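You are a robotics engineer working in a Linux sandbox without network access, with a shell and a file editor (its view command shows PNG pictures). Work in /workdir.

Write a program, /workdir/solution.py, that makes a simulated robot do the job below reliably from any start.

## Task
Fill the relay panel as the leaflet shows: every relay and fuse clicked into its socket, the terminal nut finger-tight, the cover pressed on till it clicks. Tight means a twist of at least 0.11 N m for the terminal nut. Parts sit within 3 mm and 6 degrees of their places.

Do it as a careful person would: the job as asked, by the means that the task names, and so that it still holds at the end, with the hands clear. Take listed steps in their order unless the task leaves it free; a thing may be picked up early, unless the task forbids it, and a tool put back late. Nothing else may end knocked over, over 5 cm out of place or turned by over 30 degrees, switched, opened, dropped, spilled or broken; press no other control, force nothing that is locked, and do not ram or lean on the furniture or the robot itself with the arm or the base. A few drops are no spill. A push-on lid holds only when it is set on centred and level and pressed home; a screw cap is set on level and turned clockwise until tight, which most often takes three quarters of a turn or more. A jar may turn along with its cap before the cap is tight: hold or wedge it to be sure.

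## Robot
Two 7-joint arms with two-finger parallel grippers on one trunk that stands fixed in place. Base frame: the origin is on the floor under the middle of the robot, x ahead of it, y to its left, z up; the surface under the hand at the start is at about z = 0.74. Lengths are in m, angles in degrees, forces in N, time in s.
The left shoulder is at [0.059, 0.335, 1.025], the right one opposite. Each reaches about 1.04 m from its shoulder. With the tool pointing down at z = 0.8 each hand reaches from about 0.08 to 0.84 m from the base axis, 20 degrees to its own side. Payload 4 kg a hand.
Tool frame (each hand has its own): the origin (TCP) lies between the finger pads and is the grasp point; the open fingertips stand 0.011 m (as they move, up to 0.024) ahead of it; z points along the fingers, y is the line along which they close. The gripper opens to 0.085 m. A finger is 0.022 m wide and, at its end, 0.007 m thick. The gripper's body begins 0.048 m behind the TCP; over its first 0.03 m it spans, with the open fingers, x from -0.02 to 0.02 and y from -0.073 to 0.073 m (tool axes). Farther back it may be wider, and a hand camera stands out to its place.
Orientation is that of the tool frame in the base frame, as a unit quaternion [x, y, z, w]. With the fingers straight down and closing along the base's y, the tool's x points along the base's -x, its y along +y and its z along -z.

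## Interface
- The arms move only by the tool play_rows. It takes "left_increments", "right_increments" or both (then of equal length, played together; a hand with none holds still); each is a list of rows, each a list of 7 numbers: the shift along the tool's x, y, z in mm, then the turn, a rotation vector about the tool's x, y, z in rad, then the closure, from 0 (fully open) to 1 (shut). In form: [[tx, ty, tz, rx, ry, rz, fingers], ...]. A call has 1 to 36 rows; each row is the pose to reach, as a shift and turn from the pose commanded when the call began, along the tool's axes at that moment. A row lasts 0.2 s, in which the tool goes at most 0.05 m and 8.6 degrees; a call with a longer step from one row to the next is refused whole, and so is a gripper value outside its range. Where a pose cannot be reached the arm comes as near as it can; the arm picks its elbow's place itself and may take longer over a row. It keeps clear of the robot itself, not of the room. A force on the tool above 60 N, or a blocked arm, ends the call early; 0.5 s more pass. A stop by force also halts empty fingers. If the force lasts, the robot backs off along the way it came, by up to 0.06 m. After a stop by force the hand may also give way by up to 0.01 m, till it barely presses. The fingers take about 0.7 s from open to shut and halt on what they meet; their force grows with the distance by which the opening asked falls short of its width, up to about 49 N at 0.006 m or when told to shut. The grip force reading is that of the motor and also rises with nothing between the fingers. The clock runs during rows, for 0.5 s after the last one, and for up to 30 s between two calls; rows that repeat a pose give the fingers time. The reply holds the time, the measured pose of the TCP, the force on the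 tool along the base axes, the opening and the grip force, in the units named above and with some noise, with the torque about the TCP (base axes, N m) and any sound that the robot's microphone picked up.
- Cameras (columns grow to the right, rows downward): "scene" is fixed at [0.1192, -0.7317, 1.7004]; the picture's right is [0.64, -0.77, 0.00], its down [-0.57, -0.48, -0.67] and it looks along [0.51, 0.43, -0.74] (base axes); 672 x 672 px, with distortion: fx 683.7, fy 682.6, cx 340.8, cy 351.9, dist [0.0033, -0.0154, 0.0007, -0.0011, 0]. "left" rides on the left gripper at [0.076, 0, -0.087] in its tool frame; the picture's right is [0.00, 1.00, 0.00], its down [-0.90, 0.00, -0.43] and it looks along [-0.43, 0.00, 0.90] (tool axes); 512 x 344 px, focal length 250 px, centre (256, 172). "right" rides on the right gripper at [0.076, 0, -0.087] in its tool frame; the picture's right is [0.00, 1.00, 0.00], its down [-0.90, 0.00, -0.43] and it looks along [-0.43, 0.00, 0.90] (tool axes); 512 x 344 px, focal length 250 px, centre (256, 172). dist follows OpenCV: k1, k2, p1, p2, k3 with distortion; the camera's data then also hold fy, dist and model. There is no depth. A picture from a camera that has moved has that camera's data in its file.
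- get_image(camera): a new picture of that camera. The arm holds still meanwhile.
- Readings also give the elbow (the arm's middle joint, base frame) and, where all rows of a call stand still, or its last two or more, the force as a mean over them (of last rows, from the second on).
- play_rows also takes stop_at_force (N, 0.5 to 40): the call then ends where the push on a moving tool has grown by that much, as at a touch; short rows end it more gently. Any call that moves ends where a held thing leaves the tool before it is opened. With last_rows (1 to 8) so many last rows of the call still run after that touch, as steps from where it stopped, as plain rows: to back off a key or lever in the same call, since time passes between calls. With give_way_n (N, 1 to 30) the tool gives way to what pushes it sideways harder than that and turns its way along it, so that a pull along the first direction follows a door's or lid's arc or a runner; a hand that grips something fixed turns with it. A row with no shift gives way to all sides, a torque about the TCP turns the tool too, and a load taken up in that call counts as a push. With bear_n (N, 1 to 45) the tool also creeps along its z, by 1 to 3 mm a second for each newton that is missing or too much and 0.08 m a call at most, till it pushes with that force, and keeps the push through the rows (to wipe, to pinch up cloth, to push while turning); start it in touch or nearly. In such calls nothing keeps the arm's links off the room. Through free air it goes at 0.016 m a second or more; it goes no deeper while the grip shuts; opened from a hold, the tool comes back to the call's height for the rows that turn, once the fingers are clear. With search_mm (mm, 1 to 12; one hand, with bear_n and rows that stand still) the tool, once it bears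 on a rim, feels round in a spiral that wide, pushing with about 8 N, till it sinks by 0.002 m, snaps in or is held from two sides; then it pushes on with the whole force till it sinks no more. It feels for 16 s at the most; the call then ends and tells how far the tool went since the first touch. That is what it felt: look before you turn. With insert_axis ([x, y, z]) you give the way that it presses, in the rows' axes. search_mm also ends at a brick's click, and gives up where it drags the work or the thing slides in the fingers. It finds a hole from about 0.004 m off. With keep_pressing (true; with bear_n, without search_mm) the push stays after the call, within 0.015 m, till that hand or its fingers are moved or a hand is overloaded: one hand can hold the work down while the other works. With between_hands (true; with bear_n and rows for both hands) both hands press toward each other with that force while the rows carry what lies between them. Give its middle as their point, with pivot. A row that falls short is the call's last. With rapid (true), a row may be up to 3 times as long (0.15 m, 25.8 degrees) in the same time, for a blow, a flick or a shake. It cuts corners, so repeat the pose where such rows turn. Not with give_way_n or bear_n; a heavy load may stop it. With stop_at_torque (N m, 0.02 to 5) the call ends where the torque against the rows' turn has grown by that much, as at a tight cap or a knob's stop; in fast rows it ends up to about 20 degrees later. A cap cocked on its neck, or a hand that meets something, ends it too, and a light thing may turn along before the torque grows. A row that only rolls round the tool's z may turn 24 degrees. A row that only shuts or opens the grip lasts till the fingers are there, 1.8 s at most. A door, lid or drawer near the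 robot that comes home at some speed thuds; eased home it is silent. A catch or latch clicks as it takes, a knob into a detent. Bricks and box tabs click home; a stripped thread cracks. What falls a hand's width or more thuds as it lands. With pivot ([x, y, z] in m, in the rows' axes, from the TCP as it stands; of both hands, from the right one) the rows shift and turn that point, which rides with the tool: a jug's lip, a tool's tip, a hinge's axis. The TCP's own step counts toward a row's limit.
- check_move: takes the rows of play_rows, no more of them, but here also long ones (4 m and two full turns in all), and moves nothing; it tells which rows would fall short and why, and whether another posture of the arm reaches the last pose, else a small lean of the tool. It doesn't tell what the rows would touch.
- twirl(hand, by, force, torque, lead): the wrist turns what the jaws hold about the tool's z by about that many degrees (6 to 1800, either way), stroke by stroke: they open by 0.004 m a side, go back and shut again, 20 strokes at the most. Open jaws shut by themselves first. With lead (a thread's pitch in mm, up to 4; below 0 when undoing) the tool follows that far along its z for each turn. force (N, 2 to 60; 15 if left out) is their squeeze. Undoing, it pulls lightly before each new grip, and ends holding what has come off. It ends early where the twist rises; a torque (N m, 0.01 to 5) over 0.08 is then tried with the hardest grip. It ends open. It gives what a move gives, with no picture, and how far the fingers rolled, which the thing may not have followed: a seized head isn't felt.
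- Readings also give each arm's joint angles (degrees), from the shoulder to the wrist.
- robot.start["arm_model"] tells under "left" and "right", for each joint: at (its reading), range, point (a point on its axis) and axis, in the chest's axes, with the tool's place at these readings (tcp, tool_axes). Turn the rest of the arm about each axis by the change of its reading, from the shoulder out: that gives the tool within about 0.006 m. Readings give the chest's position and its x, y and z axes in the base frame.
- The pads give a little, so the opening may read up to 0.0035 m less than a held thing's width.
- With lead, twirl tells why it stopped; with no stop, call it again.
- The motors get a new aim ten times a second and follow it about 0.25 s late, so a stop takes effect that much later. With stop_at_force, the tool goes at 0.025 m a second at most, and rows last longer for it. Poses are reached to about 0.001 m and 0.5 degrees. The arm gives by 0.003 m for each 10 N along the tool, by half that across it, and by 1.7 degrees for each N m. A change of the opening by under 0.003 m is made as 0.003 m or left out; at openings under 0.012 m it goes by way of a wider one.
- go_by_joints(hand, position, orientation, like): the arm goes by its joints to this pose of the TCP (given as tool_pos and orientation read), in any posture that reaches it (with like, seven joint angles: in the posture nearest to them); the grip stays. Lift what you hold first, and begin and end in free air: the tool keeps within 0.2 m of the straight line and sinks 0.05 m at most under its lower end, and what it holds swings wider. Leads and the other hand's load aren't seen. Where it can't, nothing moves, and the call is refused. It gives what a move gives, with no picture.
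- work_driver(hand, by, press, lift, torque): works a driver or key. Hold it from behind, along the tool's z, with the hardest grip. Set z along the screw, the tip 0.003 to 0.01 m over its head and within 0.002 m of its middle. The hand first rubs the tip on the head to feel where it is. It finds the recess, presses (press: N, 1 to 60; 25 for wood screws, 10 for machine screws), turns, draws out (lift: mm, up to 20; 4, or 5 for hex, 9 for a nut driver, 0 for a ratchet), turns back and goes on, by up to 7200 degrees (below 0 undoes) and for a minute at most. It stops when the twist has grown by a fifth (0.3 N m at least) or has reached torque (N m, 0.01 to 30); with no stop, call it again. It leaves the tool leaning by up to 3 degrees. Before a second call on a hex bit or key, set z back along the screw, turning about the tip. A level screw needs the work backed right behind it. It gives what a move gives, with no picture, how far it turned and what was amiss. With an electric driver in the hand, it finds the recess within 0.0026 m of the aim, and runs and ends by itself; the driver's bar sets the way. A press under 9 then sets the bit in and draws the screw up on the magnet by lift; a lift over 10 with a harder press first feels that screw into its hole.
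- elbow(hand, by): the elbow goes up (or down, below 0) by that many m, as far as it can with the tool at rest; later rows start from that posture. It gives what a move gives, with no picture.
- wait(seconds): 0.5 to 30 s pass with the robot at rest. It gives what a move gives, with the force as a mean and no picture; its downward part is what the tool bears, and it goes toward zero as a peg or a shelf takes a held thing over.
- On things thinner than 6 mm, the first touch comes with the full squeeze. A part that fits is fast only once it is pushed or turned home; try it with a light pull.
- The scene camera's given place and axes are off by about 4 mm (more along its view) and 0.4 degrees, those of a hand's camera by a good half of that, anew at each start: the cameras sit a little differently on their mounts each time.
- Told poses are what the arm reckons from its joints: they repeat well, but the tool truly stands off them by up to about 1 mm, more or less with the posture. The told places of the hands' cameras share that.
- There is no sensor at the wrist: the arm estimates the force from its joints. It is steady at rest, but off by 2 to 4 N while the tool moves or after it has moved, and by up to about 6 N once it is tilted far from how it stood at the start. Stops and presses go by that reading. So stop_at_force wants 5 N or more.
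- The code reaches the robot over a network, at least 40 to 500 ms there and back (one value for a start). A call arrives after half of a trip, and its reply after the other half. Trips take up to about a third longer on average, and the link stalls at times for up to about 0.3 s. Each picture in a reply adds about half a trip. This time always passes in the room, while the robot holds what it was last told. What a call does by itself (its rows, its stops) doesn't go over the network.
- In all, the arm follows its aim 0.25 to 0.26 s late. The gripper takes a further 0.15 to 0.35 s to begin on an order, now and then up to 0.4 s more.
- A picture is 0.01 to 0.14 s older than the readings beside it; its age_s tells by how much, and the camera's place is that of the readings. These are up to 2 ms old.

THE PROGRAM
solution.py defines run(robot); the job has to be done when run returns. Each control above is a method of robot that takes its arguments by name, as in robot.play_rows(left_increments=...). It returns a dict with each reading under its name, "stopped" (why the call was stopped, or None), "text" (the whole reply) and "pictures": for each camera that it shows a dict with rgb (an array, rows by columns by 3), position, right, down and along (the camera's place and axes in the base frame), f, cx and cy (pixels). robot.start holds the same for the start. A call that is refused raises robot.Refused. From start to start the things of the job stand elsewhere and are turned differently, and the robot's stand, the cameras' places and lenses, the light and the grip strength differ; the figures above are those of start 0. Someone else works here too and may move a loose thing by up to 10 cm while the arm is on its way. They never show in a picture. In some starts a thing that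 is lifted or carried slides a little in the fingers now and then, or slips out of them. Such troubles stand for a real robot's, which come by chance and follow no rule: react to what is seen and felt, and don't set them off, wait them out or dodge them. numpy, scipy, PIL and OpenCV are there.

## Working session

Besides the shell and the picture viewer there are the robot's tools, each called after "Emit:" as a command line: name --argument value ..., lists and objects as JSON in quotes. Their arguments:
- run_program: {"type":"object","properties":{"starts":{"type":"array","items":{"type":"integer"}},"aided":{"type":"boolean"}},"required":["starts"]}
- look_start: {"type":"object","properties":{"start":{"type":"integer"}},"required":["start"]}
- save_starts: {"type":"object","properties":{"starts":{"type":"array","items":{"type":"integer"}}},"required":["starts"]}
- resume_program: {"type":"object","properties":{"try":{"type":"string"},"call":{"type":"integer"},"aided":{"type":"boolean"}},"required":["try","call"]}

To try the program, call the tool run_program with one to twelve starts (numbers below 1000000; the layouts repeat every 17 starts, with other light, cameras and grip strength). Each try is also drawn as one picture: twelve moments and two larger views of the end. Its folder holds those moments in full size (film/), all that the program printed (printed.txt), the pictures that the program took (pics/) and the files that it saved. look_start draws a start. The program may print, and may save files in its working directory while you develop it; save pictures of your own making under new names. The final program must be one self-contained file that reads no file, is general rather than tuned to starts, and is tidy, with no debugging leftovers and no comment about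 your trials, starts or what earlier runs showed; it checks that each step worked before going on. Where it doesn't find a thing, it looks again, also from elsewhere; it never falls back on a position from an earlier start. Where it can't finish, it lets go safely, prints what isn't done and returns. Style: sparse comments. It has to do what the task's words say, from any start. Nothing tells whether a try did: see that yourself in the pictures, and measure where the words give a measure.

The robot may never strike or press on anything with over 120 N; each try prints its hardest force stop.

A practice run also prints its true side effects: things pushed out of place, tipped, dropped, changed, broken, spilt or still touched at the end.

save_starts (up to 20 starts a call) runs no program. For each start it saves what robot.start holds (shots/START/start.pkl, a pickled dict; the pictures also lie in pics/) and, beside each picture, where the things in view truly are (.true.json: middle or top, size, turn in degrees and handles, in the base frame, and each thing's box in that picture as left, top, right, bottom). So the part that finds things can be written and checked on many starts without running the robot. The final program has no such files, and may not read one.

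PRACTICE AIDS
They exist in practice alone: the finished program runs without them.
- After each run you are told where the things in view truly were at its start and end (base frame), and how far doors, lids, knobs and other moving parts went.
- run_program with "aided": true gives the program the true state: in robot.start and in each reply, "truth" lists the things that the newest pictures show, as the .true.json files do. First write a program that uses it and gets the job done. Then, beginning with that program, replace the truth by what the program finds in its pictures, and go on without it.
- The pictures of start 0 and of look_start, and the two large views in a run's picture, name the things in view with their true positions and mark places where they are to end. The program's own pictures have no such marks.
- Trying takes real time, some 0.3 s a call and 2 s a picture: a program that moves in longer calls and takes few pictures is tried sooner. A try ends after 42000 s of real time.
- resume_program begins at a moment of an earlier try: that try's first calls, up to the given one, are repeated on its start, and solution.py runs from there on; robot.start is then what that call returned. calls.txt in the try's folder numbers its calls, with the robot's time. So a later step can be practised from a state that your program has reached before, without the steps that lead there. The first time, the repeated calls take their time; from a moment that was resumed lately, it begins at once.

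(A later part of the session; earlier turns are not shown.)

```bash
cd /workdir && sed -n 1,420p solution.py
```

```text
"""Fills the relay panel: relays, middle fuse row, front fuse row, terminal nut, cover.

A lying part is picked by one hand, taken over from its top by the other, and pressed into its socket.
Lengths are in metres. A part's frame has its origin on the seating face, z away from the blades, x along them.
"""
import copy
import functools
import itertools
import math
from collections import Counter
from contextlib import contextmanager, suppress
from dataclasses import dataclass, field, replace

import cv2
import numpy as np
from scipy import ndimage
from scipy.spatial.transform import Rotation

MM = 1e-3
UP = np.array([0.0, 0.0, 1.0])
SIDES = ("left", "right")


# ---------------------------------------------------------------- geometry

def pose(R=None, p=(0, 0, 0)):
    T = np.eye(4)
    if R is not None:
        T[:3, :3] = R
    T[:3, 3] = p
    return T


def shift(x=0.0, y=0.0, z=0.0):
    return pose(p=(x, y, z))


def turn(axis, degrees):
    return pose(cv2.Rodrigues(np.eye(3)["xyz".index(axis)] * math.radians(degrees))[0])


DOWN = turn("y", 180)


def twist(v):
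    return pose(Rotation.from_rotvec(v[3:6]).as_matrix(), v[:3])


def untwist(T):
    return np.r_[T[:3, 3], Rotation.from_matrix(T[:3, :3]).as_rotvec()]


def inv(T):
    return pose(T[:3, :3].T, -T[:3, :3].T @ T[:3, 3])


def apply(T, points):
    return np.asarray(points) @ T[:3, :3].T + T[:3, 3]


def unit(v):
    v = np.asarray(v, float)
    return v / (np.linalg.norm(v, axis=-1, keepdims=True) + 1e-12)


def axes(z, x):
    """Rotation with this z axis and its x axis as near to x as can be."""
    z = unit(z)
    y = unit(np.cross(z, x))
    return np.column_stack([np.cross(y, z), y, z])


def heading(degrees):
    return np.array([math.cos(math.radians(degrees)), math.sin(math.radians(degrees)), 0.0])


def bearing(v):
    return math.degrees(math.atan2(v[1], v[0]))


def angle(a, b):
    return math.degrees(math.acos(np.clip(unit(a) @ unit(b), -1, 1)))


def gap(A, B):
    """Distance and angle (degrees) between two poses."""
    v = untwist(inv(A) @ B)
    return np.linalg.norm(v[:3]), math.degrees(np.linalg.norm(v[3:]))


def between(A, B, step):
    """Poses along the straight way from A to B, at most a step and 7.5 degrees apart."""
    v = untwist(inv(A) @ B)
    n = max(1, math.ceil(np.linalg.norm(v[:3]) / step), math.ceil(np.linalg.norm(v[3:]) / 0.13))
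    return [A @ twist(v * k / n) for k in range(1, n + 1)]


def downward(p, yaw):
    return pose(axes(-UP, heading(yaw)), p)


def box(x, y, z):
    """Box as [low corner, high corner] from extents in mm; a single number is a half width."""
    return np.array([(-e, e) if np.isscalar(e) else sorted(e) for e in (x, y, z)], float).T * MM


def corners(b):
    return np.array(list(itertools.product(*b.T)))


def skin(b, step):
    """Points over the surface of a box."""
    lines = [np.linspace(lo, hi, max(2, math.ceil((hi - lo) / step) + 1)) for lo, hi in b.T]
    points = np.stack(np.meshgrid(*lines, indexing="ij"), -1).reshape(-1, 3)
    return points[((points == b[0]) | (points == b[1])).any(1)]


def hidden(points, eyes, b):
    """For each eye, which of the points lie behind or in a box."""
    low, high = b[0] + 0.6 * MM - points, b[1] - 0.6 * MM - points
    enter, leave = 0.0, 1.0
    for k in range(3):
        ray = 1 / (eyes[:, k, None] - points[:, k] + 1e-9)
        one, two = low[:, k] * ray, high[:, k] * ray
        enter, leave = np.maximum(enter, np.minimum(one, two)), np.minimum(leave, np.maximum(one, two))
    return enter < leave


def grown(b, by):
    return b + [[-by], [by]]


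# ---------------------------------------------------------------- the hand's shape

OPEN = 85 * MM
WRIST = 309.5 * MM
CAMERA_AT = np.array([76, 0, -87]) * MM
CAMERA_AXES = axes([-0.4305, 0, 0.9026], [0, 1, 0])
HAND_BOXES = [box(20, 76, (-100, -48)), box(40, 43, (-310, -95)), box((-56, -30), 19, (-122, -80)),
              box((68, 102), 16, (-120, -79)), box((38, 70), 8, (-128, -100)), box((36, 90), 46, (-163, -136)),
              box(62, 62, (-370, -250))]


def closure_for(width):
    return float(np.clip(1 - width / OPEN, 0, 1))


def tip(width):
    """How far the fingertips stand ahead of the TCP at this opening."""
    return math.sqrt(0.0570 ** 2 - (width / 2 - 0.005) ** 2) - 0.0326


def finger_boxes(width):
    w, t = width / 2 / MM, tip(width) / MM
    out = []
    for s in (-1, 1):
        out += [box(11, (s * w, s * (w + 7)), (t - 38, t)),
                box(7.5, (s * w, s * (w + 13.5)), (t - 40, t - 6)),
                box(15, (s * w, s * (w + 16)), (t - 50, t - 37)),
                box(19.5, (s * 0.7 * w, s * (w + 33)), (t - 72, t - 43))]
    return out


# ---------------------------------------------------------------- arms

class Trouble(Exception):
    """A step did not work; the caller may try again."""


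class Refusal(Trouble):
    """The robot would not make a move, or not all of it, though it met nothing."""


class Barred(Trouble):
    """There is no clear way for an arm."""


class Stuck(Trouble):
    """Nothing more can be done about a part for now."""


class Arm:
    def __init__(self, start, side):
        model = start["arm_model"][side]
        chest = pose(np.array(start["chest axes"], float).T, start["chest position"])
        self.side = side
        self.sign = 1 if side == "left" else -1
        self.zero = np.radians(model["at"])
        self.limits = np.radians(model["range"]) + np.radians([4, -4])
        self.limits[3, 0] = math.radians(16)
        self.points = apply(chest, model["point"])
        self.axes = unit(np.array(model["axis"]) @ chest[:3, :3].T)
        self.tool = chest @ pose(Rotation.from_matrix(np.array(model["tool_axes"]).T).as_matrix(), model["tcp"])
        self.skew = np.array([np.cross(np.eye(3), w) for w in self.axes])
        self.shoulder = self.points[1]
        self.read(start)
        self.aim = self.T.copy()
        self.closure = 0.0
        self.load = None
        self.span = 0.0
        self.camera = None

    def read(self, reply):
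        s = self.side
        self.T = pose(Rotation.from_quat(reply[s + "_orientation"]).as_matrix(), reply[s + "_tool_pos"])
        self.q = np.radians(reply[s + "_joint angles"])
        self.width = reply[s + "_gripper_width"]

    def forward(self, q):
        """Tool pose, and the joints' places and axes."""
        d = (q - self.zero)[:, None, None]
        steps = np.eye(3) + np.sin(d) * self.skew + (1 - np.cos(d)) * (self.skew @ self.skew)
        R, t = np.eye(3), np.zeros(3)
        places, directions = np.empty((7, 3)), np.empty((7, 3))
        for i in range(7):
            places[i], directions[i] = R @ self.points[i] + t, R @ self.axes[i]
            R = R @ steps[i]
            t = places[i] - R @ self.points[i]
        return pose(R, t) @ self.tool, places, directions

    def in_range(self, T):
        wrist = T[:3, 3] - WRIST * T[:3, 2]
        own, other = np.linalg.norm(wrist - self.shoulder * [(1, 1, 1), (1, -1, 1)], axis=1)
        return 0.3 < own < 0.728 and other > 0.33 and own + other > 0.74

    def solve(self, T, seed=None):
        """Joint angles for a tool pose, elbow up or else nearest to the seed; None if out of reach."""
        if not self.in_range(T):
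            return None
        if seed is not None:
            return self.descend(T, seed, None)
        swing = -self.sign * bearing(T[:3, 3] - WRIST * T[:3, 2] - self.shoulder)
        for elbow in (-30, 0, -60):
            rest = np.radians([swing - 0.42 * elbow, 40, elbow, 85, 10, 60, 0])
            D = inv(self.forward(rest)[0]) @ T
            roll = math.atan2(D[1, 0] - D[0, 1], D[0, 0] + D[1, 1])
            rest[6] = roll * np.sign(self.axes[6] @ self.tool[:3, 2])
            q = self.descend(T, rest, rest[2])
            if q is not None:
                return q
        return None

    def descend(self, T, q, elbow):
        q = np.array(q, float)
        for _ in range(30):
            F, places, directions = self.forward(q)
            error = np.r_[T[:3, 3] - F[:3, 3], 0.3 * cv2.Rodrigues(T[:3, :3] @ F[:3, :3].T)[0].ravel()]
            if np.linalg.norm(error) < 2e-4:
                if elbow is not None:
                    q[6] = (q[6] + np.pi) % (2 * np.pi) - np.pi
                return q if ((q > self.limits[:, 0]) & (q < self.limits[:, 1])).all() else None
            J = np.vstack([np.cross(directions, F[:3, 3] - places).T, 0.3 * directions.T])
            if elbow is not None:
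                J, error = np.vstack([J, 0.1 * np.eye(7)[2]]), np.r_[error, 0.1 * (elbow - q[2])]
            step = J.T @ np.linalg.solve(J @ J.T + 1e-5 * np.eye(len(J)), error)
            q += step * min(1.0, 0.5 / max(1e-9, np.abs(step).max()))
            q[3] = max(q[3], 0.15)
        return None


class Rig:
    """The robot's controls, in terms of tool poses in the base frame."""

    def __init__(self, robot):
        self.robot = robot
        self.arms = [Arm(robot.start, side) for side in SIDES]
        self.sounds = ""
        self.lost = None

    def other(self, arm):
        return self.arms[arm is self.arms[0]]

    def holder(self):
        return next((arm for arm in self.arms if arm.load), None)

    def call(self, name, **arguments):
        try:
            return getattr(self.robot, name)(**arguments)
        except self.robot.Refused as refusal:
            raise Refusal(f"{name} was refused: {refusal}")

    def take_in(self, reply, arm, goal):
        """Reads the reply to a move; tells why the move stopped, or None."""
        for each in self.arms:
            each.read(reply)
        self.sounds += "".join(line for line in reply["text"].splitlines() if line.startswith("heard"))
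        arrived = goal is not None and not reply["stopped"] and np.less(gap(arm.T, goal), (5 * MM, 3)).all()
        arm.aim = (goal if arrived else arm.T).copy()
        for each in self.arms:
            if each.load and each.width < each.span - 4 * MM:
                self.lost, each.load = replace(each.load, T=each.T @ each.load.T), None
                raise Trouble(f"the {self.lost.name} slipped out of the {each.side} hand")
        return reply["stopped"]

    def clicked(self):
        return "snap" in self.sounds or "click" in self.sounds

    def play(self, arm, poses, closures=None, **options):
        """Plays these poses as rows; tells why the call stopped, or None."""
        closures = closures or [arm.closure] * len(poses)
        steps = [untwist(inv(arm.aim) @ T) for T in poses]
        rows = [[*(v[:3] / MM).tolist(), *v[3:].tolist(), closure] for v, closure in zip(steps, closures)]
        reply = self.call("play_rows", **{arm.side + "_increments": rows}, **options)
        arm.closure = closures[-1]
        return self.take_in(reply, arm, None if "bear_n" in options else poses[-1])

    def line(self, arm, T, step=0.04, **options):
        """Moves straight to a pose; tells why it stopped, or None."""
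        poses = between(arm.aim, T, step)
        for i in range(0, len(poses), 30):
            stopped = self.play(arm, poses[i:i + 30], **options)
            if stopped:
                return stopped
        return None

    def check_arrival(self, arm, T, stopped):
        if stopped:
            raise Trouble(f"the {arm.side} hand did not get there ({stopped})")
        if gap(arm.T, T)[0] > 6 * MM:
            raise Refusal(f"the {arm.side} hand did not get there (out of reach)")

    def move(self, arm, T, step=0.04):
        if not np.less(gap(arm.aim, T), (0.2 * MM, 0.1)).all():
            self.check_arrival(arm, T, self.line(arm, T, step))

    def feel(self, arm, T, step=2.5 * MM, force=8):
        """Moves to a pose or till it touches something; tells how far it fell short."""
        self.line(arm, T, step, stop_at_force=force)
        return gap(arm.T, T)[0]

    def wiggle_in(self, arm):
        """Feels round for the way in under the load, and bears down once it is found."""
        self.play(arm, [arm.aim] * 5, bear_n=45, search_mm=4, insert_axis=(-arm.aim[2, :3]).tolist())

    def shove(self, arm):
        """Presses down firmly. The arm yields on a slant, so the aim leans toward the shoulder."""
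        deep = shift(*0.059 * unit(0.2 * heading(bearing(arm.shoulder - arm.aim[:3, 3])) - UP)) @ arm.aim
        if not self.line(arm, deep, 2 * MM, stop_at_force=40):
            arm.aim = deep
            self.line(arm, arm.T, 0.01)

    def holds_fast(self, arm):
        """Tries the load with a light pull."""
        return self.feel(arm, shift(z=0.012) @ arm.aim, MM, 8) > 6 * MM

    def twirl(self, arm, degrees):
        """One stroke on the nut, clockwise or back; tells whether it met the torque."""
        lead = math.copysign(LEAD / MM, degrees)
        reply = self.call("twirl", hand=arm.side, by=degrees, force=15, torque=TORQUE, lead=lead)
        self.take_in(reply, arm, None)
        arm.closure = closure_for(arm.width)
        return "torque asked for" in reply["text"]

    def grip(self, arm, width):
        if abs(closure_for(width) - arm.closure) > 0.005:
            self.play(arm, [arm.aim], [closure_for(width)])

    def release(self, arm, by):
        arm.load = None
        self.grip(arm, arm.width + by)

    def swing(self, arm, T, q, splits=2):
        """Goes by the joints to a pose, in the posture q; a swing that is refused is tried in halves."""
        try:
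            reply = self.call("go_by_joints", hand=arm.side, position=T[:3, 3].tolist(), like=np.degrees(q).tolist(),
                              orientation=Rotation.from_matrix(T[:3, :3]).as_quat().tolist())
        except Refusal:
            if not splits:
                raise
            half = (arm.q + q) / 2
            self.swing(arm, arm.forward(half)[0], half, splits - 1)
            self.swing(arm, T, q, splits - 1)
        else:
            self.check_arrival(arm, T, self.take_in(reply, arm, T))

    @contextmanager
    def visiting(self, arm, opening=None):
        """Whatever happens meanwhile, the hand comes back the way it went; with no load, it opens first."""
        outside = arm.aim.copy()
        try:
            yield
        finally:
            if opening and not arm.load and arm.closure > closure_for(opening):
                self.grip(arm, opening)
            self.line(arm, outside, 0.02)

    def shoot(self, arm):
        """A picture by an arm's camera, with the boxes of the hands as they stand."""
        picture = self.call("get_image", camera=arm.side)["pictures"][arm.side]
        bodies = {arm: HAND_BOXES[:1], self.other(arm): HAND_BOXES}
        return picture, [(each.T, [grown(b, MM) for b in finger_boxes(each.width)] + bodies[each])
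                         for each in self.arms]


# ---------------------------------------------------------------- pictures

TABLE = 0.74
FIELD_ORIGIN, FIELD_STEP, FIELD_SIZE = np.array([0.20, -0.85]), 3 * MM, (280, 560)
# hue, its tolerance, and the saturation at which a pixel half belongs to the colour
HUES = {"red": (0, 9, 0.38), "orange": (20, 6.5, 0.45), "yellow": (46, 7, 0.45), "green": (131, 14, 0.3),
        "blue": (222, 14, 0.36), "purple": (267, 18, 0.28), "wood": (31, 5, 0.25)}


def ramp(x, zero, one):
    return np.clip((x - zero) / (one - zero), 0, 1)


def blur(image, sigma):
    return cv2.GaussianBlur(image, (0, 0), sigma)


def table_colour(pictures):
    """The commonest colour in these pictures, which serves as the camera's neutral grey."""
    pixels = np.concatenate([p["rgb"][:200:4, ::4].reshape(-1, 3) for p in pictures]) + 0.5
    colour = np.median(pixels, 0)
    for _ in range(4):
        ratio = pixels / colour
        level = ratio.mean(1)
        alike = (np.abs(ratio / level[:, None] - 1).max(1) < 0.05) & (np.abs(level - 1) < 0.25)
        if alike.sum() > 100:
```

Emit:
run_program --starts '[312,313,314,315,316,317,318,319,320,321,322,323]'

```text
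start 312: the program ran to its end; ended at 2534 s after 1170 calls; force stops 0; side effects: none; picture: runs/034_start312/film.png
truly, at the start (base frame, m): grey panel relay middle [0.677, 0.334, 0.758], turned 89.0 degrees; black panel relay middle [0.626, 0.343, 0.754], turned -160.0 degrees; purple panel relay middle [0.473, 0.013, 0.754], turned 78.0 degrees; black panel relay middle [0.396, 0.167, 0.754], turned 122.0 degrees; grey panel relay middle [0.574, 0.062, 0.754], turned 85.0 degrees; green thirty amp fuse middle [0.826, 0.276, 0.744], turned -96.0 degrees; blue sixty amp fuse middle [0.705, 0.201, 0.749], turned -146.0 degrees; yellow twenty amp fuse middle [0.472, 0.185, 0.744], turned 49.0 degrees; red fifty amp fuse middle [0.761, 0.019, 0.744], turned -117.0 degrees; orange forty amp fuse middle [0.59, 0.356, 0.744], turned -113.0 degrees; red fifty amp fuse middle [0.753, -0.136, 0.744], turned 16.0 degrees; yellow twenty amp fuse middle [0.661, 0.409, 0.744], turned -28.0 degrees; orange forty amp fuse middle [0.645, 0.057, 0.744], turned -109.0 degrees; green thirty amp fuse middle [0.448, 0.238, 0.744], turned -87.0 degrees; blue sixty amp fuse middle [0.371, 0.026, 0.744], turned 67.0 degrees; terminal nut middle [0.512, -0.214, 0.749], turned 33.0 degrees
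truly, at the end (base frame, m): grey panel relay middle [0.666, -0.187, 0.79], turned -90.0 degrees; black panel relay middle [0.666, -0.142, 0.79], turned 90.0 degrees; purple panel relay middle [0.666, -0.096, 0.79], turned 90.0 degrees; black panel relay middle [0.666, -0.049, 0.79], turned 90.0 degrees; grey panel relay middle [0.666, -0.004, 0.79], turned 90.0 degrees; green thirty amp fuse middle [0.573, -0.003, 0.788], turned 90.0 degrees; blue sixty amp fuse middle [0.573, -0.05, 0.788], turned -90.0 degrees; yellow twenty amp fuse middle [0.612, -0.049, 0.788], turned 90.0 degrees; red fifty amp fuse middle [0.612, -0.003, 0.788], turned 90.0 degrees; orange forty amp fuse middle [0.612, -0.095, 0.788], turned 90.0 degrees; red fifty amp fuse middle [0.573, -0.142, 0.788], turned 90.0 degrees; yellow twenty amp fuse middle [0.573, -0.095, 0.788], turned 90.0 degrees; orange forty amp fuse middle [0.573, -0.187, 0.788], turned 90.0 degrees; green thirty amp fuse middle [0.612, -0.141, 0.788], turned 90.0 degrees; blue sixty amp fuse middle [0.612, -0.188, 0.788], turned 90.0 degrees; terminal nut middle [0.592, -0.222, 0.794], turned -45.0 degrees
Setback: the purple relay slipped out of the right hand.
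Setback: the black relay slipped out of the left hand.
Setback: the black relay slipped out of the left hand.
Setback: the yellow fuse slipped out of the right hand.
Setback: a pose is out of the right arm's reach.
Setback: the fingers did not get the orange fuse (opening 23 mm).
Setback: the fingers did not get the orange fuse (opening 22 mm).
Setback: the orange fuse slipped out of the right hand.
Setback: the orange fuse slipped out of the left hand.
Setback: the cover slipped out of the right hand.
All parts are in, the nut is tight and the cover is on.

start 313: the program ran to its end; ended at 477 s after 231 calls; force stops 0; side effects: none; picture: runs/034_start313/film.png
truly, at the start (base frame, m): grey panel relay middle [0.671, 0.371, 0.754], turned 59.0 degrees; black panel relay middle [0.524, 0.376, 0.754], turned -28.0 degrees; purple panel relay middle [0.732, 0.098, 0.754], turned 111.0 degrees; black panel relay middle [0.508, 0.152, 0.758], turned 164.0 degrees; grey panel relay middle [0.764, 0.313, 0.754], turned -74.0 degrees; green thirty amp fuse middle [0.866, 0.173, 0.744], turned 48.0 degrees; blue sixty amp fuse middle [0.361, 0.112, 0.744], turned -122.0 degrees; yellow twenty amp fuse middle [0.701, 0.174, 0.75], turned 104.0 degrees; red fifty amp fuse middle [0.505, -0.089, 0.744], turned -71.0 degrees; orange forty amp fuse middle [0.696, 0.232, 0.751], turned -94.0 degrees; red fifty amp fuse middle [0.76, -0.043, 0.744], turned -115.0 degrees; yellow twenty amp fuse middle [0.466, 0.291, 0.744], turned -154.0 degrees; orange forty amp fuse middle [0.428, -0.015, 0.744], turned -86.0 degrees; green thirty amp fuse middle [0.759, 0.201, 0.744], turned 66.0 degrees; blue sixty amp fuse middle [0.476, -0.008, 0.744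], turned 132.0 degrees; terminal nut middle [0.744, -0.26, 0.749], turned 151.0 degrees
truly, at the end (base frame, m): grey panel relay middle [0.666, -0.004, 0.791], turned 90.0 degrees; black panel relay middle [0.666, -0.049, 0.79], turned 90.0 degrees; purple panel relay middle [0.666, -0.096, 0.79], turned 90.0 degrees; black panel relay middle [0.488, 0.272, 0.759], turned -58.0 degrees; grey panel relay middle [0.764, 0.313, 0.754], turned -74.0 degrees; blue sixty amp fuse middle [0.361, 0.112, 0.744], turned -122.0 degrees; yellow twenty amp fuse middle [0.701, 0.174, 0.75], turned 104.0 degrees; red fifty amp fuse middle [0.505, -0.089, 0.744], turned -71.0 degrees; orange forty amp fuse middle [0.696, 0.232, 0.751], turned -94.0 degrees; red fifty amp fuse middle [0.76, -0.043, 0.744], turned -115.0 degrees; yellow twenty amp fuse middle [0.463, 0.295, 0.744], turned -131.0 degrees; orange forty amp fuse middle [0.428, -0.015, 0.744], turned -86.0 degrees; green thirty amp fuse middle [0.759, 0.201, 0.744], turned 66.0 degrees; blue sixty amp fuse middle [0.476, -0.008, 0.744], turned 132.0 degrees; relay panel cover middle [0.517, -0.445, 0.778], turned 30.0 degrees; fuse and relay holder middle [0.61, 0.2, 0.75], turned -90.0 degrees
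 arm finds no clear way.
Setback: the left arm finds no clear way.
Setback: the left arm finds no clear way.
Setback: the left arm finds no clear way.
Setback: the left arm finds no clear way.
Setback: the left arm finds no clear way.
Setback: the left arm finds no clear way.
Setback: the left arm finds no clear way.
Setback: the left arm finds no clear way.
Setback: the left arm finds no clear way.
Setback: the left arm finds no clear way.
Setback: the left arm finds no clear way.
Setback: the left arm finds no clear way.
Setback: the left arm finds no clear way.
Setback: the left arm finds no clear way.
Setback: the left arm finds no clear way.
Setback: the left arm finds no clear way.
Setback: the left arm finds no clear way.
Setback: the left arm finds no clear way.
Setback: the left arm finds no clear way.
Setback: the left arm finds no clear way.
Setback: the left arm finds no clear way.
Setback: the left arm finds no clear way.
Setback: the left arm finds no clear way.
Setback: the left arm finds no clear way.
Setback: the left arm finds no clear way.
Setback: the left arm finds no clear way.
Setback: the left arm finds no clear way.
Setback: the left arm finds no clear way.
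Setback: the left arm finds no clear way.
Setback: the left arm finds no clear way.
Setback: the left arm finds no clear way.
Setback: the left arm finds no clear way.
Setback: the left arm finds no clear way.
Setback: the left arm finds no clear way.
Setback: the left arm finds no clear way.
Setback: the left arm finds no clear way.
Setback: the left arm finds no clear way.
Setback: the left arm finds no clear way.
Setback: the left arm finds no clear way.
Setback: the left arm finds no clear way.
Setback: the left arm finds no clear way.
Setback: the left arm finds no clear way.
Setback: the left arm finds no clear way.
Setback: the left arm finds no clear way.
Setback: the left arm finds no clear way.
Setback: the left arm finds no clear way.
Setback: the left arm finds no clear way.
Setback: the left arm finds no clear way.
Setback: the left arm finds no clear way.
Setback: the left arm finds no clear way.
Setback: the left arm finds no clear way.
Setback: the left arm finds no clear way.
Setback: the left arm finds no clear way.
Setback: the left arm finds no clear way.
Setback: the left arm finds no clear way.
Not done: black relay, grey relay, red fuse, yellow fuse, orange fuse, green fuse, blue fuse, green fuse, blue fuse, yellow fuse, red fuse, orange fuse, nut, cover.

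start 314: the program ran to its end; ended at 2165 s after 884 calls; force stops 0; side effects: none; picture: runs/034_start314/film.png
truly, at the start (base frame, m): grey panel relay middle [0.57, 0.153, 0.757], turned 98.0 degrees; black panel relay middle [0.782, 0.465, 0.754], turned 162.0 degrees; purple panel relay middle [0.725, 0.032, 0.758], turned -6.0 degrees; black panel relay middle [0.751, 0.133, 0.754], turned -50.0 degrees; grey panel relay middle [0.622, 0.283, 0.762], turned -80.0 degrees; green thirty amp fuse middle [0.486, 0.324, 0.744], turned 125.0 degrees; blue sixty amp fuse middle [0.775, 0.269, 0.744], turned -70.0 degrees; yellow twenty amp fuse middle [0.57, 0.33, 0.757], turned 78.0 degrees; red fifty amp fuse middle [0.48, 0.021, 0.744], turned 152.0 degrees; orange forty amp fuse middle [0.487, 0.096, 0.744], turned -60.0 degrees; red fifty amp fuse middle [0.398, 0.367, 0.744], turned -165.0 degrees; yellow twenty amp fuse middle [0.478, 0.424, 0.744], turned -110.0 degrees; orange forty amp fuse middle [0.409, 0.121, 0.744], turned 164.0 degrees; green thirty amp fuse middle [0.353, 0.2, 0.744], turned 141.0 degrees; blue sixty amp fuse middle [0.618, 0.18, 0.752], turned -136.0 degrees; terminal nut middle [0.48, -0.035, 0.749], turned 95.0 degrees
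truly, at the end (base frame, m): grey panel relay middle [0.666, 0.096, 0.791], turned 90.0 degrees; black panel relay middle [0.666, -0.041, 0.79], turned 90.0 degrees; purple panel relay middle [0.666, 0.004, 0.79], turned 90.0 degrees; black panel relay middle [0.666, 0.051, 0.79], turned 90.0 degrees; grey panel relay middle [0.666, -0.088, 0.79], turned 90.0 degrees; green thirty amp fuse middle [0.612, -0.041, 0.788], turned 90.0 degrees; blue sixty amp fuse middle [0.612, -0.088, 0.788], turned 90.0 degrees; yellow twenty amp fuse middle [0.573, 0.005, 0.788], turned 90.0 degrees; red fifty amp fuse middle [0.573, -0.041, 0.788], turned -90.0 degrees; orange forty amp fuse middle [0.573, -0.087, 0.788], turned 90.0 degrees; red fifty amp fuse middle [0.612, 0.097, 0.788], turned -90.0 degrees; yellow twenty amp fuse middle [0.612, 0.05, 0.788], turned 90.0 degrees; orange forty amp fuse middle [0.612, 0.005, 0.788], turned 90.0 degrees; green thirty amp fuse middle [0.573, 0.097, 0.788], turned -90.0 degrees; blue sixty amp fuse middle [0.573, 0.051, 0.788], turned 90.0 degrees; terminal nut middle [0.592, -0.122, 0.794], turned 91.0 degrees
Setback: the fingers did not get the blue fuse (opening 0 mm).
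All parts are in, the nut is tight and the cover is on.

start 315: the program ran to its end; ended at 2917 s after 1311 calls; force stops 0; side effects: none; picture: runs/034_start315/film.png
truly, at the start (base frame, m): grey panel relay middle [0.403, 0.063, 0.754], turned 164.0 degrees; black panel relay middle [0.417, 0.248, 0.754], turned -170.0 degrees; purple panel relay middle [0.489, -0.106, 0.754], turned 172.0 degrees; black panel relay middle [0.44, 0.12, 0.754], turned 25.0 degrees; grey panel relay middle [0.514, 0.36, 0.754], turned 147.0 degrees; green thirty amp fuse middle [0.487, 0.162, 0.744], turned 83.0 degrees; blue sixty amp fuse middle [0.522, 0.009, 0.748], turned -97.0 degrees; yellow twenty amp fuse middle [0.404, 0.369, 0.744], turned 87.0 degrees; red fifty amp fuse middle [0.406, -0.132, 0.744], turned 136.0 degrees; orange forty amp fuse middle [0.455, 0.043, 0.744], turned 115.0 degrees; red fifty amp fuse middle [0.684, 0.232, 0.752], turned -166.0 degrees; yellow twenty amp fuse middle [0.623, 0.293, 0.757], turned -81.0 degrees; orange forty amp fuse middle [0.697, 0.141, 0.744], turned 36.0 degrees; green thirty amp fuse middle [0.743, 0.409, 0.748], turned -129.0 degrees; blue sixty amp fuse middle [0.579, 0.194, 0.749], turned 165.0 degrees; terminal nut middle [0.735, -0.214, 0.749], turned 137.0 degrees
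truly, at the end (base frame, m): grey panel relay middle [0.666, -0.138, 0.79], turned 90.0 degrees; black panel relay middle [0.666, 0.0, 0.79], turned -90.0 degrees; purple panel relay middle [0.666, -0.046, 0.79], turned 90.0 degrees; black panel relay middle [0.666, -0.092, 0.791], turned 90.0 degrees; grey panel relay middle [0.666, 0.046, 0.79], turned 90.0 degrees; green thirty amp fuse middle [0.612, -0.092, 0.788], turned 90.0 degrees; blue sixty amp fuse middle [0.612, -0.138, 0.788], turned 90.0 degrees; yellow twenty amp fuse middle [0.612, 0.0, 0.788], turned 90.0 degrees; red fifty amp fuse middle [0.612, 0.046, 0.788], turned 90.0 degrees; orange forty amp fuse middle [0.573, -0.138, 0.788], turned 90.0 degrees; red fifty amp fuse middle [0.573, -0.092, 0.788], turned 90.0 degrees; yellow twenty amp fuse middle [0.573, -0.045, 0.788], turned -90.0 degrees; orange forty amp fuse middle [0.612, -0.046, 0.788], turned 90.0 degrees; green thirty amp fuse middle [0.573, 0.046, 0.788], turned 90.0 degrees; blue sixty amp fuse middle [0.573, 0.0, 0.788], turned 90.0 degrees; terminal nut middle [0.592, -0.172, 0.794], turned 89.0 degrees
Setback: the fingers did not get the black relay (opening 0 mm).
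Setback: the green fuse slipped out of the left hand.
Setback: the fingertips did not meet the blue fuse.
All parts are in, the nut is tight and the cover is on.

start 316: the program ran to its end; ended at 2061 s after 962 calls; force stops 1, the hardest at 60 N; side effects: none; picture: runs/034_start316/film.png
truly, at the start (base frame, m): grey panel relay middle [0.553, 0.063, 0.754], turned -174.0 degrees; black panel relay middle [0.343, 0.043, 0.754], turned 10.0 degrees; purple panel relay middle [0.423, -0.039, 0.754], turned -148.0 degrees; black panel relay middle [0.765, -0.021, 0.754], turned 146.0 degrees; grey panel relay middle [0.443, 0.141, 0.754], turned -97.0 degrees; green thirty amp fuse middle [0.707, 0.247, 0.747], turned -90.0 degrees; blue sixty amp fuse middle [0.405, -0.166, 0.744], turned -47.0 degrees; yellow twenty amp fuse middle [0.783, 0.263, 0.744], turned 61.0 degrees; red fifty amp fuse middle [0.665, 0.054, 0.748], turned -38.0 degrees; orange forty amp fuse middle [0.519, -0.134, 0.748], turned -79.0 degrees; red fifty amp fuse middle [0.774, 0.166, 0.744], turned -78.0 degrees; yellow twenty amp fuse middle [0.598, 0.368, 0.744], turned 104.0 degrees; orange forty amp fuse middle [0.512, 0.162, 0.749], turned -142.0 degrees; green thirty amp fuse middle [0.483, -0.046, 0.744], turned 101.0 degrees; blue sixty amp fuse middle [0.387, 0.241, 0.744], turned 25.0 degrees; terminal nut middle [0.498, -0.307, 0.749], turned -52.0 degrees
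truly, at the end (base frame, m): grey panel relay middle [0.666, -0.187, 0.79], turned 90.0 degrees; black panel relay middle [0.666, -0.049, 0.79], turned 90.0 degrees; purple panel relay middle [0.666, -0.095, 0.79], turned 90.0 degrees; black panel relay middle [0.666, -0.141, 0.79], turned 90.0 degrees; grey panel relay middle [0.666, -0.003, 0.79], turned -90.0 degrees; green thirty amp fuse middle [0.573, -0.003, 0.788], turned -90.0 degrees; blue sixty amp fuse middle [0.612, -0.187, 0.788], turned 90.0 degrees; yellow twenty amp fuse middle [0.573, -0.095, 0.788], turned 90.0 degrees; red fifty amp fuse middle [0.573, -0.141, 0.789], turned 90.0 degrees; orange forty amp fuse middle [0.612, -0.096, 0.788], turned 90.0 degrees; red fifty amp fuse middle [0.612, -0.003, 0.788], turned 90.0 degrees; yellow twenty amp fuse middle [0.612, -0.049, 0.788], turned 90.0 degrees; orange forty amp fuse middle [0.573, -0.187, 0.788], turned 90.0 degrees; green thirty amp fuse middle [0.612, -0.142, 0.788], turned 90.0 degrees; blue sixty amp fuse middle [0.573, -0.049, 0.788], turned 90.0 degrees; terminal nut middle [0.592, -0.222, 0.794], turned -44.0 degrees
Setback: the green fuse slipped out of the right hand.
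Setback: the blue fuse slipped out of the right hand.
All parts are in, the nut is tight and the cover is on.

start 317: the program ran to its end; ended at 2201 s after 902 calls; force stops 0; side effects: none; picture: runs/034_start317/film.png
truly, at the start (base frame, m): grey panel relay middle [0.724, 0.06, 0.757], turned -23.0 degrees; black panel relay middle [0.678, 0.44, 0.754], turned 108.0 degrees; purple panel relay middle [0.856, 0.181, 0.754], turned 90.0 degrees; black panel relay middle [0.549, 0.162, 0.757], turned 111.0 degrees; grey panel relay middle [0.367, 0.169, 0.754], turned 88.0 degrees; green thirty amp fuse middle [0.537, 0.532, 0.744], turned -49.0 degrees; blue sixty amp fuse middle [0.449, -0.024, 0.744], turned 71.0 degrees; yellow twenty amp fuse middle [0.468, 0.235, 0.744], turned -94.0 degrees; red fifty amp fuse middle [0.488, -0.088, 0.744], turned 117.0 degrees; orange forty amp fuse middle [0.446, 0.444, 0.744], turned 144.0 degrees; red fifty amp fuse middle [0.711, 0.463, 0.744], turned -120.0 degrees; yellow twenty amp fuse middle [0.771, 0.36, 0.744], turned -143.0 degrees; orange forty amp fuse middle [0.426, 0.127, 0.744], turned 114.0 degrees; green thirty amp fuse middle [0.547, 0.474, 0.744], turned 85.0 degrees; blue sixty amp fuse middle [0.472, 0.048, 0.744], turned 1.0 degrees; terminal nut middle [0.484, 0.108, 0.749], turned -52.0 degrees
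truly, at the end (base frame, m): grey panel relay middle [0.666, 0.096, 0.79], turned 90.0 degrees; black panel relay middle [0.666, 0.05, 0.79], turned 90.0 degrees; purple panel relay middle [0.666, 0.005, 0.791], turned 90.0 degrees; black panel relay middle [0.666, -0.041, 0.79], turned -90.0 degrees; grey panel relay middle [0.666, -0.087, 0.79], turned 90.0 degrees; green thirty amp fuse middle [0.612, -0.041, 0.788], turned 90.0 degrees; blue sixty amp fuse middle [0.573, 0.05, 0.788], turned 90.0 degrees; yellow twenty amp fuse middle [0.612, 0.051, 0.788], turned 90.0 degrees; red fifty amp fuse middle [0.573, -0.042, 0.788], turned 90.0 degrees; orange forty amp fuse middle [0.612, 0.004, 0.788], turned 90.0 degrees; red fifty amp fuse middle [0.612, 0.096, 0.788], turned -90.0 degrees; yellow twenty amp fuse middle [0.573, 0.005, 0.788], turned -90.0 degrees; orange forty amp fuse middle [0.573, -0.087, 0.788], turned 90.0 degrees; green thirty amp fuse middle [0.573, 0.097, 0.788], turned -90.0 degrees; blue sixty amp fuse middle [0.612, -0.087, 0.788], turned 90.0 degrees; terminal nut middle [0.592, -0.122, 0.794], turned -134.0 degrees
Setback: the red fuse has slid in the fingers.
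Setback: the green fuse has slid in the fingers.
Setback: the yellow fuse has slid in the fingers.
All parts are in, the nut is tight and the cover is on.

start 318: the program ran to its end; ended at 2008 s after 942 calls; force stops 0; side effects: none; picture: runs/034_start318/film.png
truly, at the start (base frame, m): grey panel relay middle [0.599, 0.298, 0.754], turned -2.0 degrees; black panel relay middle [0.616, 0.176, 0.762], turned 163.0 degrees; purple panel relay middle [0.734, 0.015, 0.754], turned -145.0 degrees; black panel relay middle [0.321, 0.053, 0.754], turned -141.0 degrees; grey panel relay middle [0.425, -0.12, 0.754], turned -115.0 degrees; green thirty amp fuse middle [0.448, -0.207, 0.744], turned 36.0 degrees; blue sixty amp fuse middle [0.352, -0.057, 0.744], turned 53.0 degrees; yellow twenty amp fuse middle [0.453, 0.015, 0.744], turned 129.0 degrees; red fifty amp fuse middle [0.418, -0.032, 0.744], turned -5.0 degrees; orange forty amp fuse middle [0.454, 0.102, 0.744], turned 23.0 degrees; red fifty amp fuse middle [0.497, -0.155, 0.744], turned -102.0 degrees; yellow twenty amp fuse middle [0.624, 0.021, 0.76], turned 4.0 degrees; orange forty amp fuse middle [0.755, -0.164, 0.744], turned -97.0 degrees; green thirty amp fuse middle [0.795, 0.146, 0.744], turned 169.0 degrees; blue sixty amp fuse middle [0.813, 0.231, 0.744], turned -26.0 degrees; terminal nut middle [0.493, -0.326, 0.749], turned -20.0 degrees
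truly, at the end (base frame, m): grey panel relay middle [0.666, -0.103, 0.79], turned 90.0 degrees; black panel relay middle [0.666, -0.242, 0.79], turned 90.0 degrees; purple panel relay middle [0.666, -0.195, 0.79], turned 90.0 degrees; black panel relay middle [0.666, -0.15, 0.79], turned 90.0 degrees; grey panel relay middle [0.666, -0.287, 0.79], turned 90.0 degrees; green thirty amp fuse middle [0.612, -0.241, 0.788], turned 90.0 degrees; blue sixty amp fuse middle [0.612, -0.287, 0.788], turned 90.0 degrees; yellow twenty amp fuse middle [0.612, -0.149, 0.788], turned 90.0 degrees; red fifty amp fuse middle [0.573, -0.242, 0.788], turned 90.0 degrees; orange forty amp fuse middle [0.612, -0.195, 0.788], turned 90.0 degrees; red fifty amp fuse middle [0.612, -0.104, 0.788], turned 90.0 degrees; yellow twenty amp fuse middle [0.573, -0.196, 0.788], turned -90.0 degrees; orange forty amp fuse middle [0.573, -0.288, 0.788], turned 90.0 degrees; green thirty amp fuse middle [0.573, -0.103, 0.788], turned 90.0 degrees; blue sixty amp fuse middle [0.573, -0.149, 0.788], turned 90.0 degrees; terminal nut middle [0.592, -0.322, 0.794], turned 0.0 degrees
Setback: the green fuse slipped out of the left hand.
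Setback: the yellow fuse has slid in the fingers.
All parts are in, the nut is tight and the cover is on.

start 319: the program ran to its end; ended at 1988 s after 911 calls; force stops 0; side effects: none; picture: runs/034_start319/film.png
truly, at the start (base frame, m): grey panel relay middle [0.667, 0.274, 0.762], turned -127.0 degrees; black panel relay middle [0.499, -0.016, 0.754], turned 6.0 degrees; purple panel relay middle [0.67, 0.388, 0.754], turned -180.0 degrees; black panel relay middle [0.558, 0.109, 0.758], turned -173.0 degrees; grey panel relay middle [0.462, 0.037, 0.754], turned -101.0 degrees; green thirty amp fuse middle [0.521, -0.19, 0.744], turned -89.0 degrees; blue sixty amp fuse middle [0.538, 0.372, 0.744], turned 164.0 degrees; yellow twenty amp fuse middle [0.384, 0.117, 0.744], turned 84.0 degrees; red fifty amp fuse middle [0.87, 0.227, 0.744], turned 57.0 degrees; orange forty amp fuse middle [0.482, 0.134, 0.744], turned 127.0 degrees; red fifty amp fuse middle [0.763, 0.164, 0.744], turned 90.0 degrees; yellow twenty amp fuse middle [0.553, 0.05, 0.744], turned -129.0 degrees; orange forty amp fuse middle [0.774, 0.087, 0.744], turned -107.0 degrees; green thirty amp fuse middle [0.55, 0.254, 0.744], turned -42.0 degrees; blue sixty amp fuse middle [0.699, 0.22, 0.761], turned 0.0 degrees; terminal nut middle [0.44, -0.159, 0.749], turned 135.0 degrees
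truly, at the end (base frame, m): grey panel relay middle [0.716, -0.188, 0.79], turned 90.0 degrees; black panel relay middle [0.716, -0.049, 0.79], turned 90.0 degrees; purple panel relay middle [0.716, -0.095, 0.79], turned 90.0 degrees; black panel relay middle [0.716, -0.143, 0.791], turned 90.0 degrees; grey panel relay middle [0.716, -0.004, 0.79], turned 90.0 degrees; green thirty amp fuse middle [0.662, -0.142, 0.788], turned 90.0 degrees; blue sixty amp fuse middle [0.662, -0.188, 0.788], turned 90.0 degrees; yellow twenty amp fuse middle [0.623, -0.096, 0.788], turned 90.0 degrees; red fifty amp fuse middle [0.623, -0.142, 0.788], turned 90.0 degrees; orange forty amp fuse middle [0.662, -0.096, 0.788], turned 90.0 degrees; red fifty amp fuse middle [0.662, -0.004, 0.788], turned 90.0 degrees; yellow twenty amp fuse middle [0.662, -0.05, 0.788], turned 90.0 degrees; orange forty amp fuse middle [0.623, -0.188, 0.788], turned 90.0 degrees; green thirty amp fuse middle [0.623, -0.004, 0.788], turned 90.0 degrees; blue sixty amp fuse middle [0.623, -0.05, 0.788], turned -90.0 degrees; terminal nut middle [0.642, -0.222, 0.794], turned 136.0 degrees
Setback: the blue fuse slipped out of the left hand.
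Setback: the red fuse slipped out of the left hand.
Setback: the fingers did not get the orange fuse (opening 0 mm).
All parts are in, the nut is tight and the cover is on.

start 320: the program ran to its end; ended at 1869 s after 857 calls; force stops 0; side effects: none; picture: runs/034_start320/film.png
truly, at the start (base frame, m): grey panel relay middle [0.768, 0.142, 0.754], turned 92.0 degrees; black panel relay middle [0.465, 0.295, 0.754], turned 100.0 degrees; purple panel relay middle [0.802, 0.206, 0.754], turned 109.0 degrees; black panel relay middle [0.688, 0.351, 0.754], turned -94.0 degrees; grey panel relay middle [0.738, -0.045, 0.754], turned -59.0 degrees; green thirty amp fuse middle [0.477, -0.105, 0.744], turned 90.0 degrees; blue sixty amp fuse middle [0.433, -0.178, 0.744], turned 105.0 degrees; yellow twenty amp fuse middle [0.33, 0.124, 0.744], turned 141.0 degrees; red fifty amp fuse middle [0.596, -0.006, 0.751], turned -172.0 degrees; orange forty amp fuse middle [0.482, -0.004, 0.744], turned -173.0 degrees; red fifty amp fuse middle [0.383, 0.013, 0.744], turned 62.0 degrees; yellow twenty amp fuse middle [0.443, 0.221, 0.744], turned 150.0 degrees; orange forty amp fuse middle [0.619, 0.175, 0.752], turned -74.0 degrees; green thirty amp fuse middle [0.448, 0.106, 0.744], turned -172.0 degrees; blue sixty amp fuse middle [0.605, 0.283, 0.749], turned -115.0 degrees; terminal nut middle [0.386, -0.13, 0.749], turned 159.0 degrees
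truly, at the end (base frame, m): grey panel relay middle [0.666, -0.053, 0.79], turned 90.0 degrees; black panel relay middle [0.666, -0.1, 0.79], turned 90.0 degrees; purple panel relay middle [0.666, -0.146, 0.79], turned 90.0 degrees; black panel relay middle [0.666, -0.192, 0.79], turned 90.0 degrees; grey panel relay middle [0.666, -0.237, 0.79], turned 90.0 degrees; green thirty amp fuse middle [0.612, -0.191, 0.788], turned 90.0 degrees; blue sixty amp fuse middle [0.612, -0.237, 0.788], turned 90.0 degrees; yellow twenty amp fuse middle [0.573, -0.146, 0.788], turned 90.0 degrees; red fifty amp fuse middle [0.573, -0.191, 0.788], turned 90.0 degrees; orange forty amp fuse middle [0.612, -0.145, 0.788], turned 90.0 degrees; red fifty amp fuse middle [0.612, -0.053, 0.788], turned 90.0 degrees; yellow twenty amp fuse middle [0.612, -0.099, 0.788], turned 90.0 degrees; orange forty amp fuse middle [0.573, -0.237, 0.788], turned 90.0 degrees; green thirty amp fuse middle [0.573, -0.053, 0.788], turned 90.0 degrees; blue sixty amp fuse middle [0.573, -0.099, 0.788], turned 90.0 degrees; terminal nut middle [0.592, -0.272, 0.794], turned -180.0 degrees
All parts are in, the nut is tight and the cover is on.

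start 321: the program ran to its end; ended at 2360 s after 1007 calls; force stops 0; side effects: none; picture: runs/034_start321/film.png
truly, at the start (base frame, m): grey panel relay middle [0.477, 0.393, 0.754], turned -23.0 degrees; black panel relay middle [0.695, 0.481, 0.754], turned -161.0 degrees; purple panel relay middle [0.498, 0.047, 0.754], turned 32.0 degrees; black panel relay middle [0.761, 0.248, 0.758], turned -18.0 degrees; grey panel relay middle [0.493, 0.3, 0.754], turned 174.0 degrees; green thirty amp fuse middle [0.556, 0.267, 0.747], turned 39.0 degrees; blue sixty amp fuse middle [0.437, 0.155, 0.744], turned 111.0 degrees; yellow twenty amp fuse middle [0.818, 0.413, 0.744], turned 57.0 degrees; red fifty amp fuse middle [0.672, 0.359, 0.752], turned -8.0 degrees; orange forty amp fuse middle [0.586, 0.36, 0.765], turned -112.0 degrees; red fifty amp fuse middle [0.562, -0.109, 0.744], turned -102.0 degrees; yellow twenty amp fuse middle [0.698, 0.156, 0.748], turned -67.0 degrees; orange forty amp fuse middle [0.748, 0.147, 0.752], turned 7.0 degrees; green thirty amp fuse middle [0.761, 0.17, 0.744], turned -21.0 degrees; blue sixty amp fuse middle [0.571, 0.175, 0.75], turned -43.0 degrees; terminal nut middle [0.718, -0.286, 0.749], turned -158.0 degrees
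truly, at the end (base frame, m): grey panel relay middle [0.716, 0.096, 0.79], turned -90.0 degrees; black panel relay middle [0.716, 0.05, 0.79], turned 90.0 degrees; purple panel relay middle [0.716, 0.004, 0.79], turned -90.0 degrees; black panel relay middle [0.716, -0.042, 0.79], turned -90.0 degrees; grey panel relay middle [0.716, -0.088, 0.79], turned 90.0 degrees; green thirty amp fuse middle [0.662, -0.042, 0.788], turned 90.0 degrees; blue sixty amp fuse middle [0.623, 0.051, 0.788], turned 90.0 degrees; yellow twenty amp fuse middle [0.662, 0.05, 0.788], turned -90.0 degrees; red fifty amp fuse middle [0.623, -0.042, 0.788], turned 90.0 degrees; orange forty amp fuse middle [0.662, 0.004, 0.788], turned 90.0 degrees; red fifty amp fuse middle [0.662, 0.096, 0.788], turned 90.0 degrees; yellow twenty amp fuse middle [0.623, 0.004, 0.788], turned 90.0 degrees; orange forty amp fuse middle [0.623, -0.088, 0.788], turned -90.0 degrees; green thirty amp fuse middle [0.623, 0.096, 0.788], turned 90.0 degrees; blue sixty amp fuse middle [0.662, -0.088, 0.788], turned 90.0 degrees; terminal nut middle [0.642, -0.122, 0.794], turned -135.0 degrees
Setback: the fingers did not get the grey relay (opening 0 mm).
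Setback: the fingers did not get the green fuse (opening 0 mm).
Setback: a pose is out of the left arm's reach.
All parts are in, the nut is tight and the cover is on.

start 322: the program ran to its end; ended at 2239 s after 1055 calls; force stops 0; side effects: none; picture: runs/034_start322/film.png
truly, at the start (base frame, m): grey panel relay middle [0.531, 0.098, 0.754], turned -173.0 degrees; black panel relay middle [0.618, 0.185, 0.767], turned 14.0 degrees; purple panel relay middle [0.404, 0.076, 0.754], turned 104.0 degrees; black panel relay middle [0.442, -0.067, 0.754], turned 179.0 degrees; grey panel relay middle [0.452, -0.011, 0.754], turned -75.0 degrees; green thirty amp fuse middle [0.563, -0.017, 0.747], turned -30.0 degrees; blue sixty amp fuse middle [0.485, -0.119, 0.744], turned -43.0 degrees; yellow twenty amp fuse middle [0.773, 0.179, 0.744], turned 96.0 degrees; red fifty amp fuse middle [0.744, 0.262, 0.752], turned -88.0 degrees; orange forty amp fuse middle [0.484, 0.154, 0.744], turned -81.0 degrees; red fifty amp fuse middle [0.376, 0.152, 0.744], turned 134.0 degrees; yellow twenty amp fuse middle [0.658, 0.071, 0.748], turned 158.0 degrees; orange forty amp fuse middle [0.805, 0.091, 0.744], turned -123.0 degrees; green thirty amp fuse middle [0.657, 0.044, 0.751], turned -95.0 degrees; blue sixty amp fuse middle [0.4, 0.274, 0.744], turned 150.0 degrees; terminal nut middle [0.595, -0.29, 0.749], turned -49.0 degrees
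truly, at the end (base frame, m): grey panel relay middle [0.716, -0.003, 0.79], turned 90.0 degrees; black panel relay middle [0.716, -0.141, 0.79], turned -90.0 degrees; purple panel relay middle [0.716, -0.095, 0.79], turned 90.0 degrees; black panel relay middle [0.716, -0.049, 0.79], turned 90.0 degrees; grey panel relay middle [0.716, -0.188, 0.79], turned 90.0 degrees; green thirty amp fuse middle [0.623, -0.004, 0.788], turned 90.0 degrees; blue sixty amp fuse middle [0.662, -0.187, 0.788], turned 90.0 degrees; yellow twenty amp fuse middle [0.662, -0.049, 0.788], turned 90.0 degrees; red fifty amp fuse middle [0.623, -0.141, 0.788], turned 90.0 degrees; orange forty amp fuse middle [0.662, -0.095, 0.788], turned 90.0 degrees; red fifty amp fuse middle [0.662, -0.003, 0.788], turned 90.0 degrees; yellow twenty amp fuse middle [0.623, -0.096, 0.788], turned 90.0 degrees; orange forty amp fuse middle [0.623, -0.187, 0.788], turned 90.0 degrees; green thirty amp fuse middle [0.662, -0.141, 0.788], turned 90.0 degrees; blue sixty amp fuse middle [0.623, -0.05, 0.788], turned 90.0 degrees; terminal nut middle [0.642, -0.222, 0.794], turned -45.0 degrees
Setback: the black relay slipped out of the right hand.
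Setback: the black relay has slid in the fingers.
Setback: the green fuse slipped out of the right hand.
Setback: the fingers did not get the green fuse (opening 23 mm).
All parts are in, the nut is tight and the cover is on.

start 323: the program ran to its end; ended at 2253 s after 1000 calls; force stops 0; side effects: none; picture: runs/034_start323/film.png
truly, at the start (base frame, m): grey panel relay middle [0.786, 0.255, 0.754], turned -151.0 degrees; black panel relay middle [0.662, -0.042, 0.757], turned -90.0 degrees; purple panel relay middle [0.441, -0.132, 0.754], turned -14.0 degrees; black panel relay middle [0.735, -0.028, 0.754], turned 83.0 degrees; grey panel relay middle [0.496, -0.269, 0.754], turned 67.0 degrees; green thirty amp fuse middle [0.599, 0.233, 0.75], turned 144.0 degrees; blue sixty amp fuse middle [0.412, 0.004, 0.744], turned -109.0 degrees; yellow twenty amp fuse middle [0.337, 0.069, 0.744], turned 70.0 degrees; red fifty amp fuse middle [0.744, 0.116, 0.744], turned -66.0 degrees; orange forty amp fuse middle [0.6, 0.291, 0.744], turned -126.0 degrees; red fifty amp fuse middle [0.511, 0.035, 0.748], turned 38.0 degrees; yellow twenty amp fuse middle [0.742, 0.043, 0.744], turned -41.0 degrees; orange forty amp fuse middle [0.507, 0.257, 0.744], turned -105.0 degrees; green thirty amp fuse middle [0.46, -0.04, 0.744], turned -160.0 degrees; blue sixty amp fuse middle [0.442, 0.134, 0.744], turned 96.0 degrees; terminal nut middle [0.439, -0.379, 0.749], turned 174.0 degrees
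truly, at the end (base frame, m): grey panel relay middle [0.666, -0.103, 0.79], turned 90.0 degrees; black panel relay middle [0.666, -0.241, 0.79], turned 90.0 degrees; purple panel relay middle [0.666, -0.195, 0.79], turned 90.0 degrees; black panel relay middle [0.666, -0.149, 0.79], turned 90.0 degrees; grey panel relay middle [0.666, -0.287, 0.79], turned 90.0 degrees; green thirty amp fuse middle [0.573, -0.103, 0.788], turned 90.0 degrees; blue sixty amp fuse middle [0.612, -0.287, 0.788], turned -90.0 degrees; yellow twenty amp fuse middle [0.612, -0.149, 0.788], turned 90.0 degrees; red fifty amp fuse middle [0.612, -0.103, 0.788], turned 90.0 degrees; orange forty amp fuse middle [0.573, -0.287, 0.788], turned 90.0 degrees; red fifty amp fuse middle [0.573, -0.241, 0.788], turned 90.0 degrees; yellow twenty amp fuse middle [0.573, -0.196, 0.788], turned 90.0 degrees; orange forty amp fuse middle [0.612, -0.195, 0.788], turned 90.0 degrees; green thirty amp fuse middle [0.612, -0.241, 0.788], turned 90.0 degrees; blue sixty amp fuse middle [0.573, -0.149, 0.788], turned 90.0 degrees; relay panel cover middle [0.62, -0.21, 0.801], turned -90.0 degrees
Setback: the black relay has slid in the fingers.
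Setback: the blue fuse slipped out of the left hand.
Setback: the fingers did not get the yellow fuse (opening 0 mm).
Setback: the yellow fuse slipped out of the left hand.
Setback: the fingers did not get the red fuse (opening 0 mm).
All parts are in, the nut is tight and the cover is on.
```

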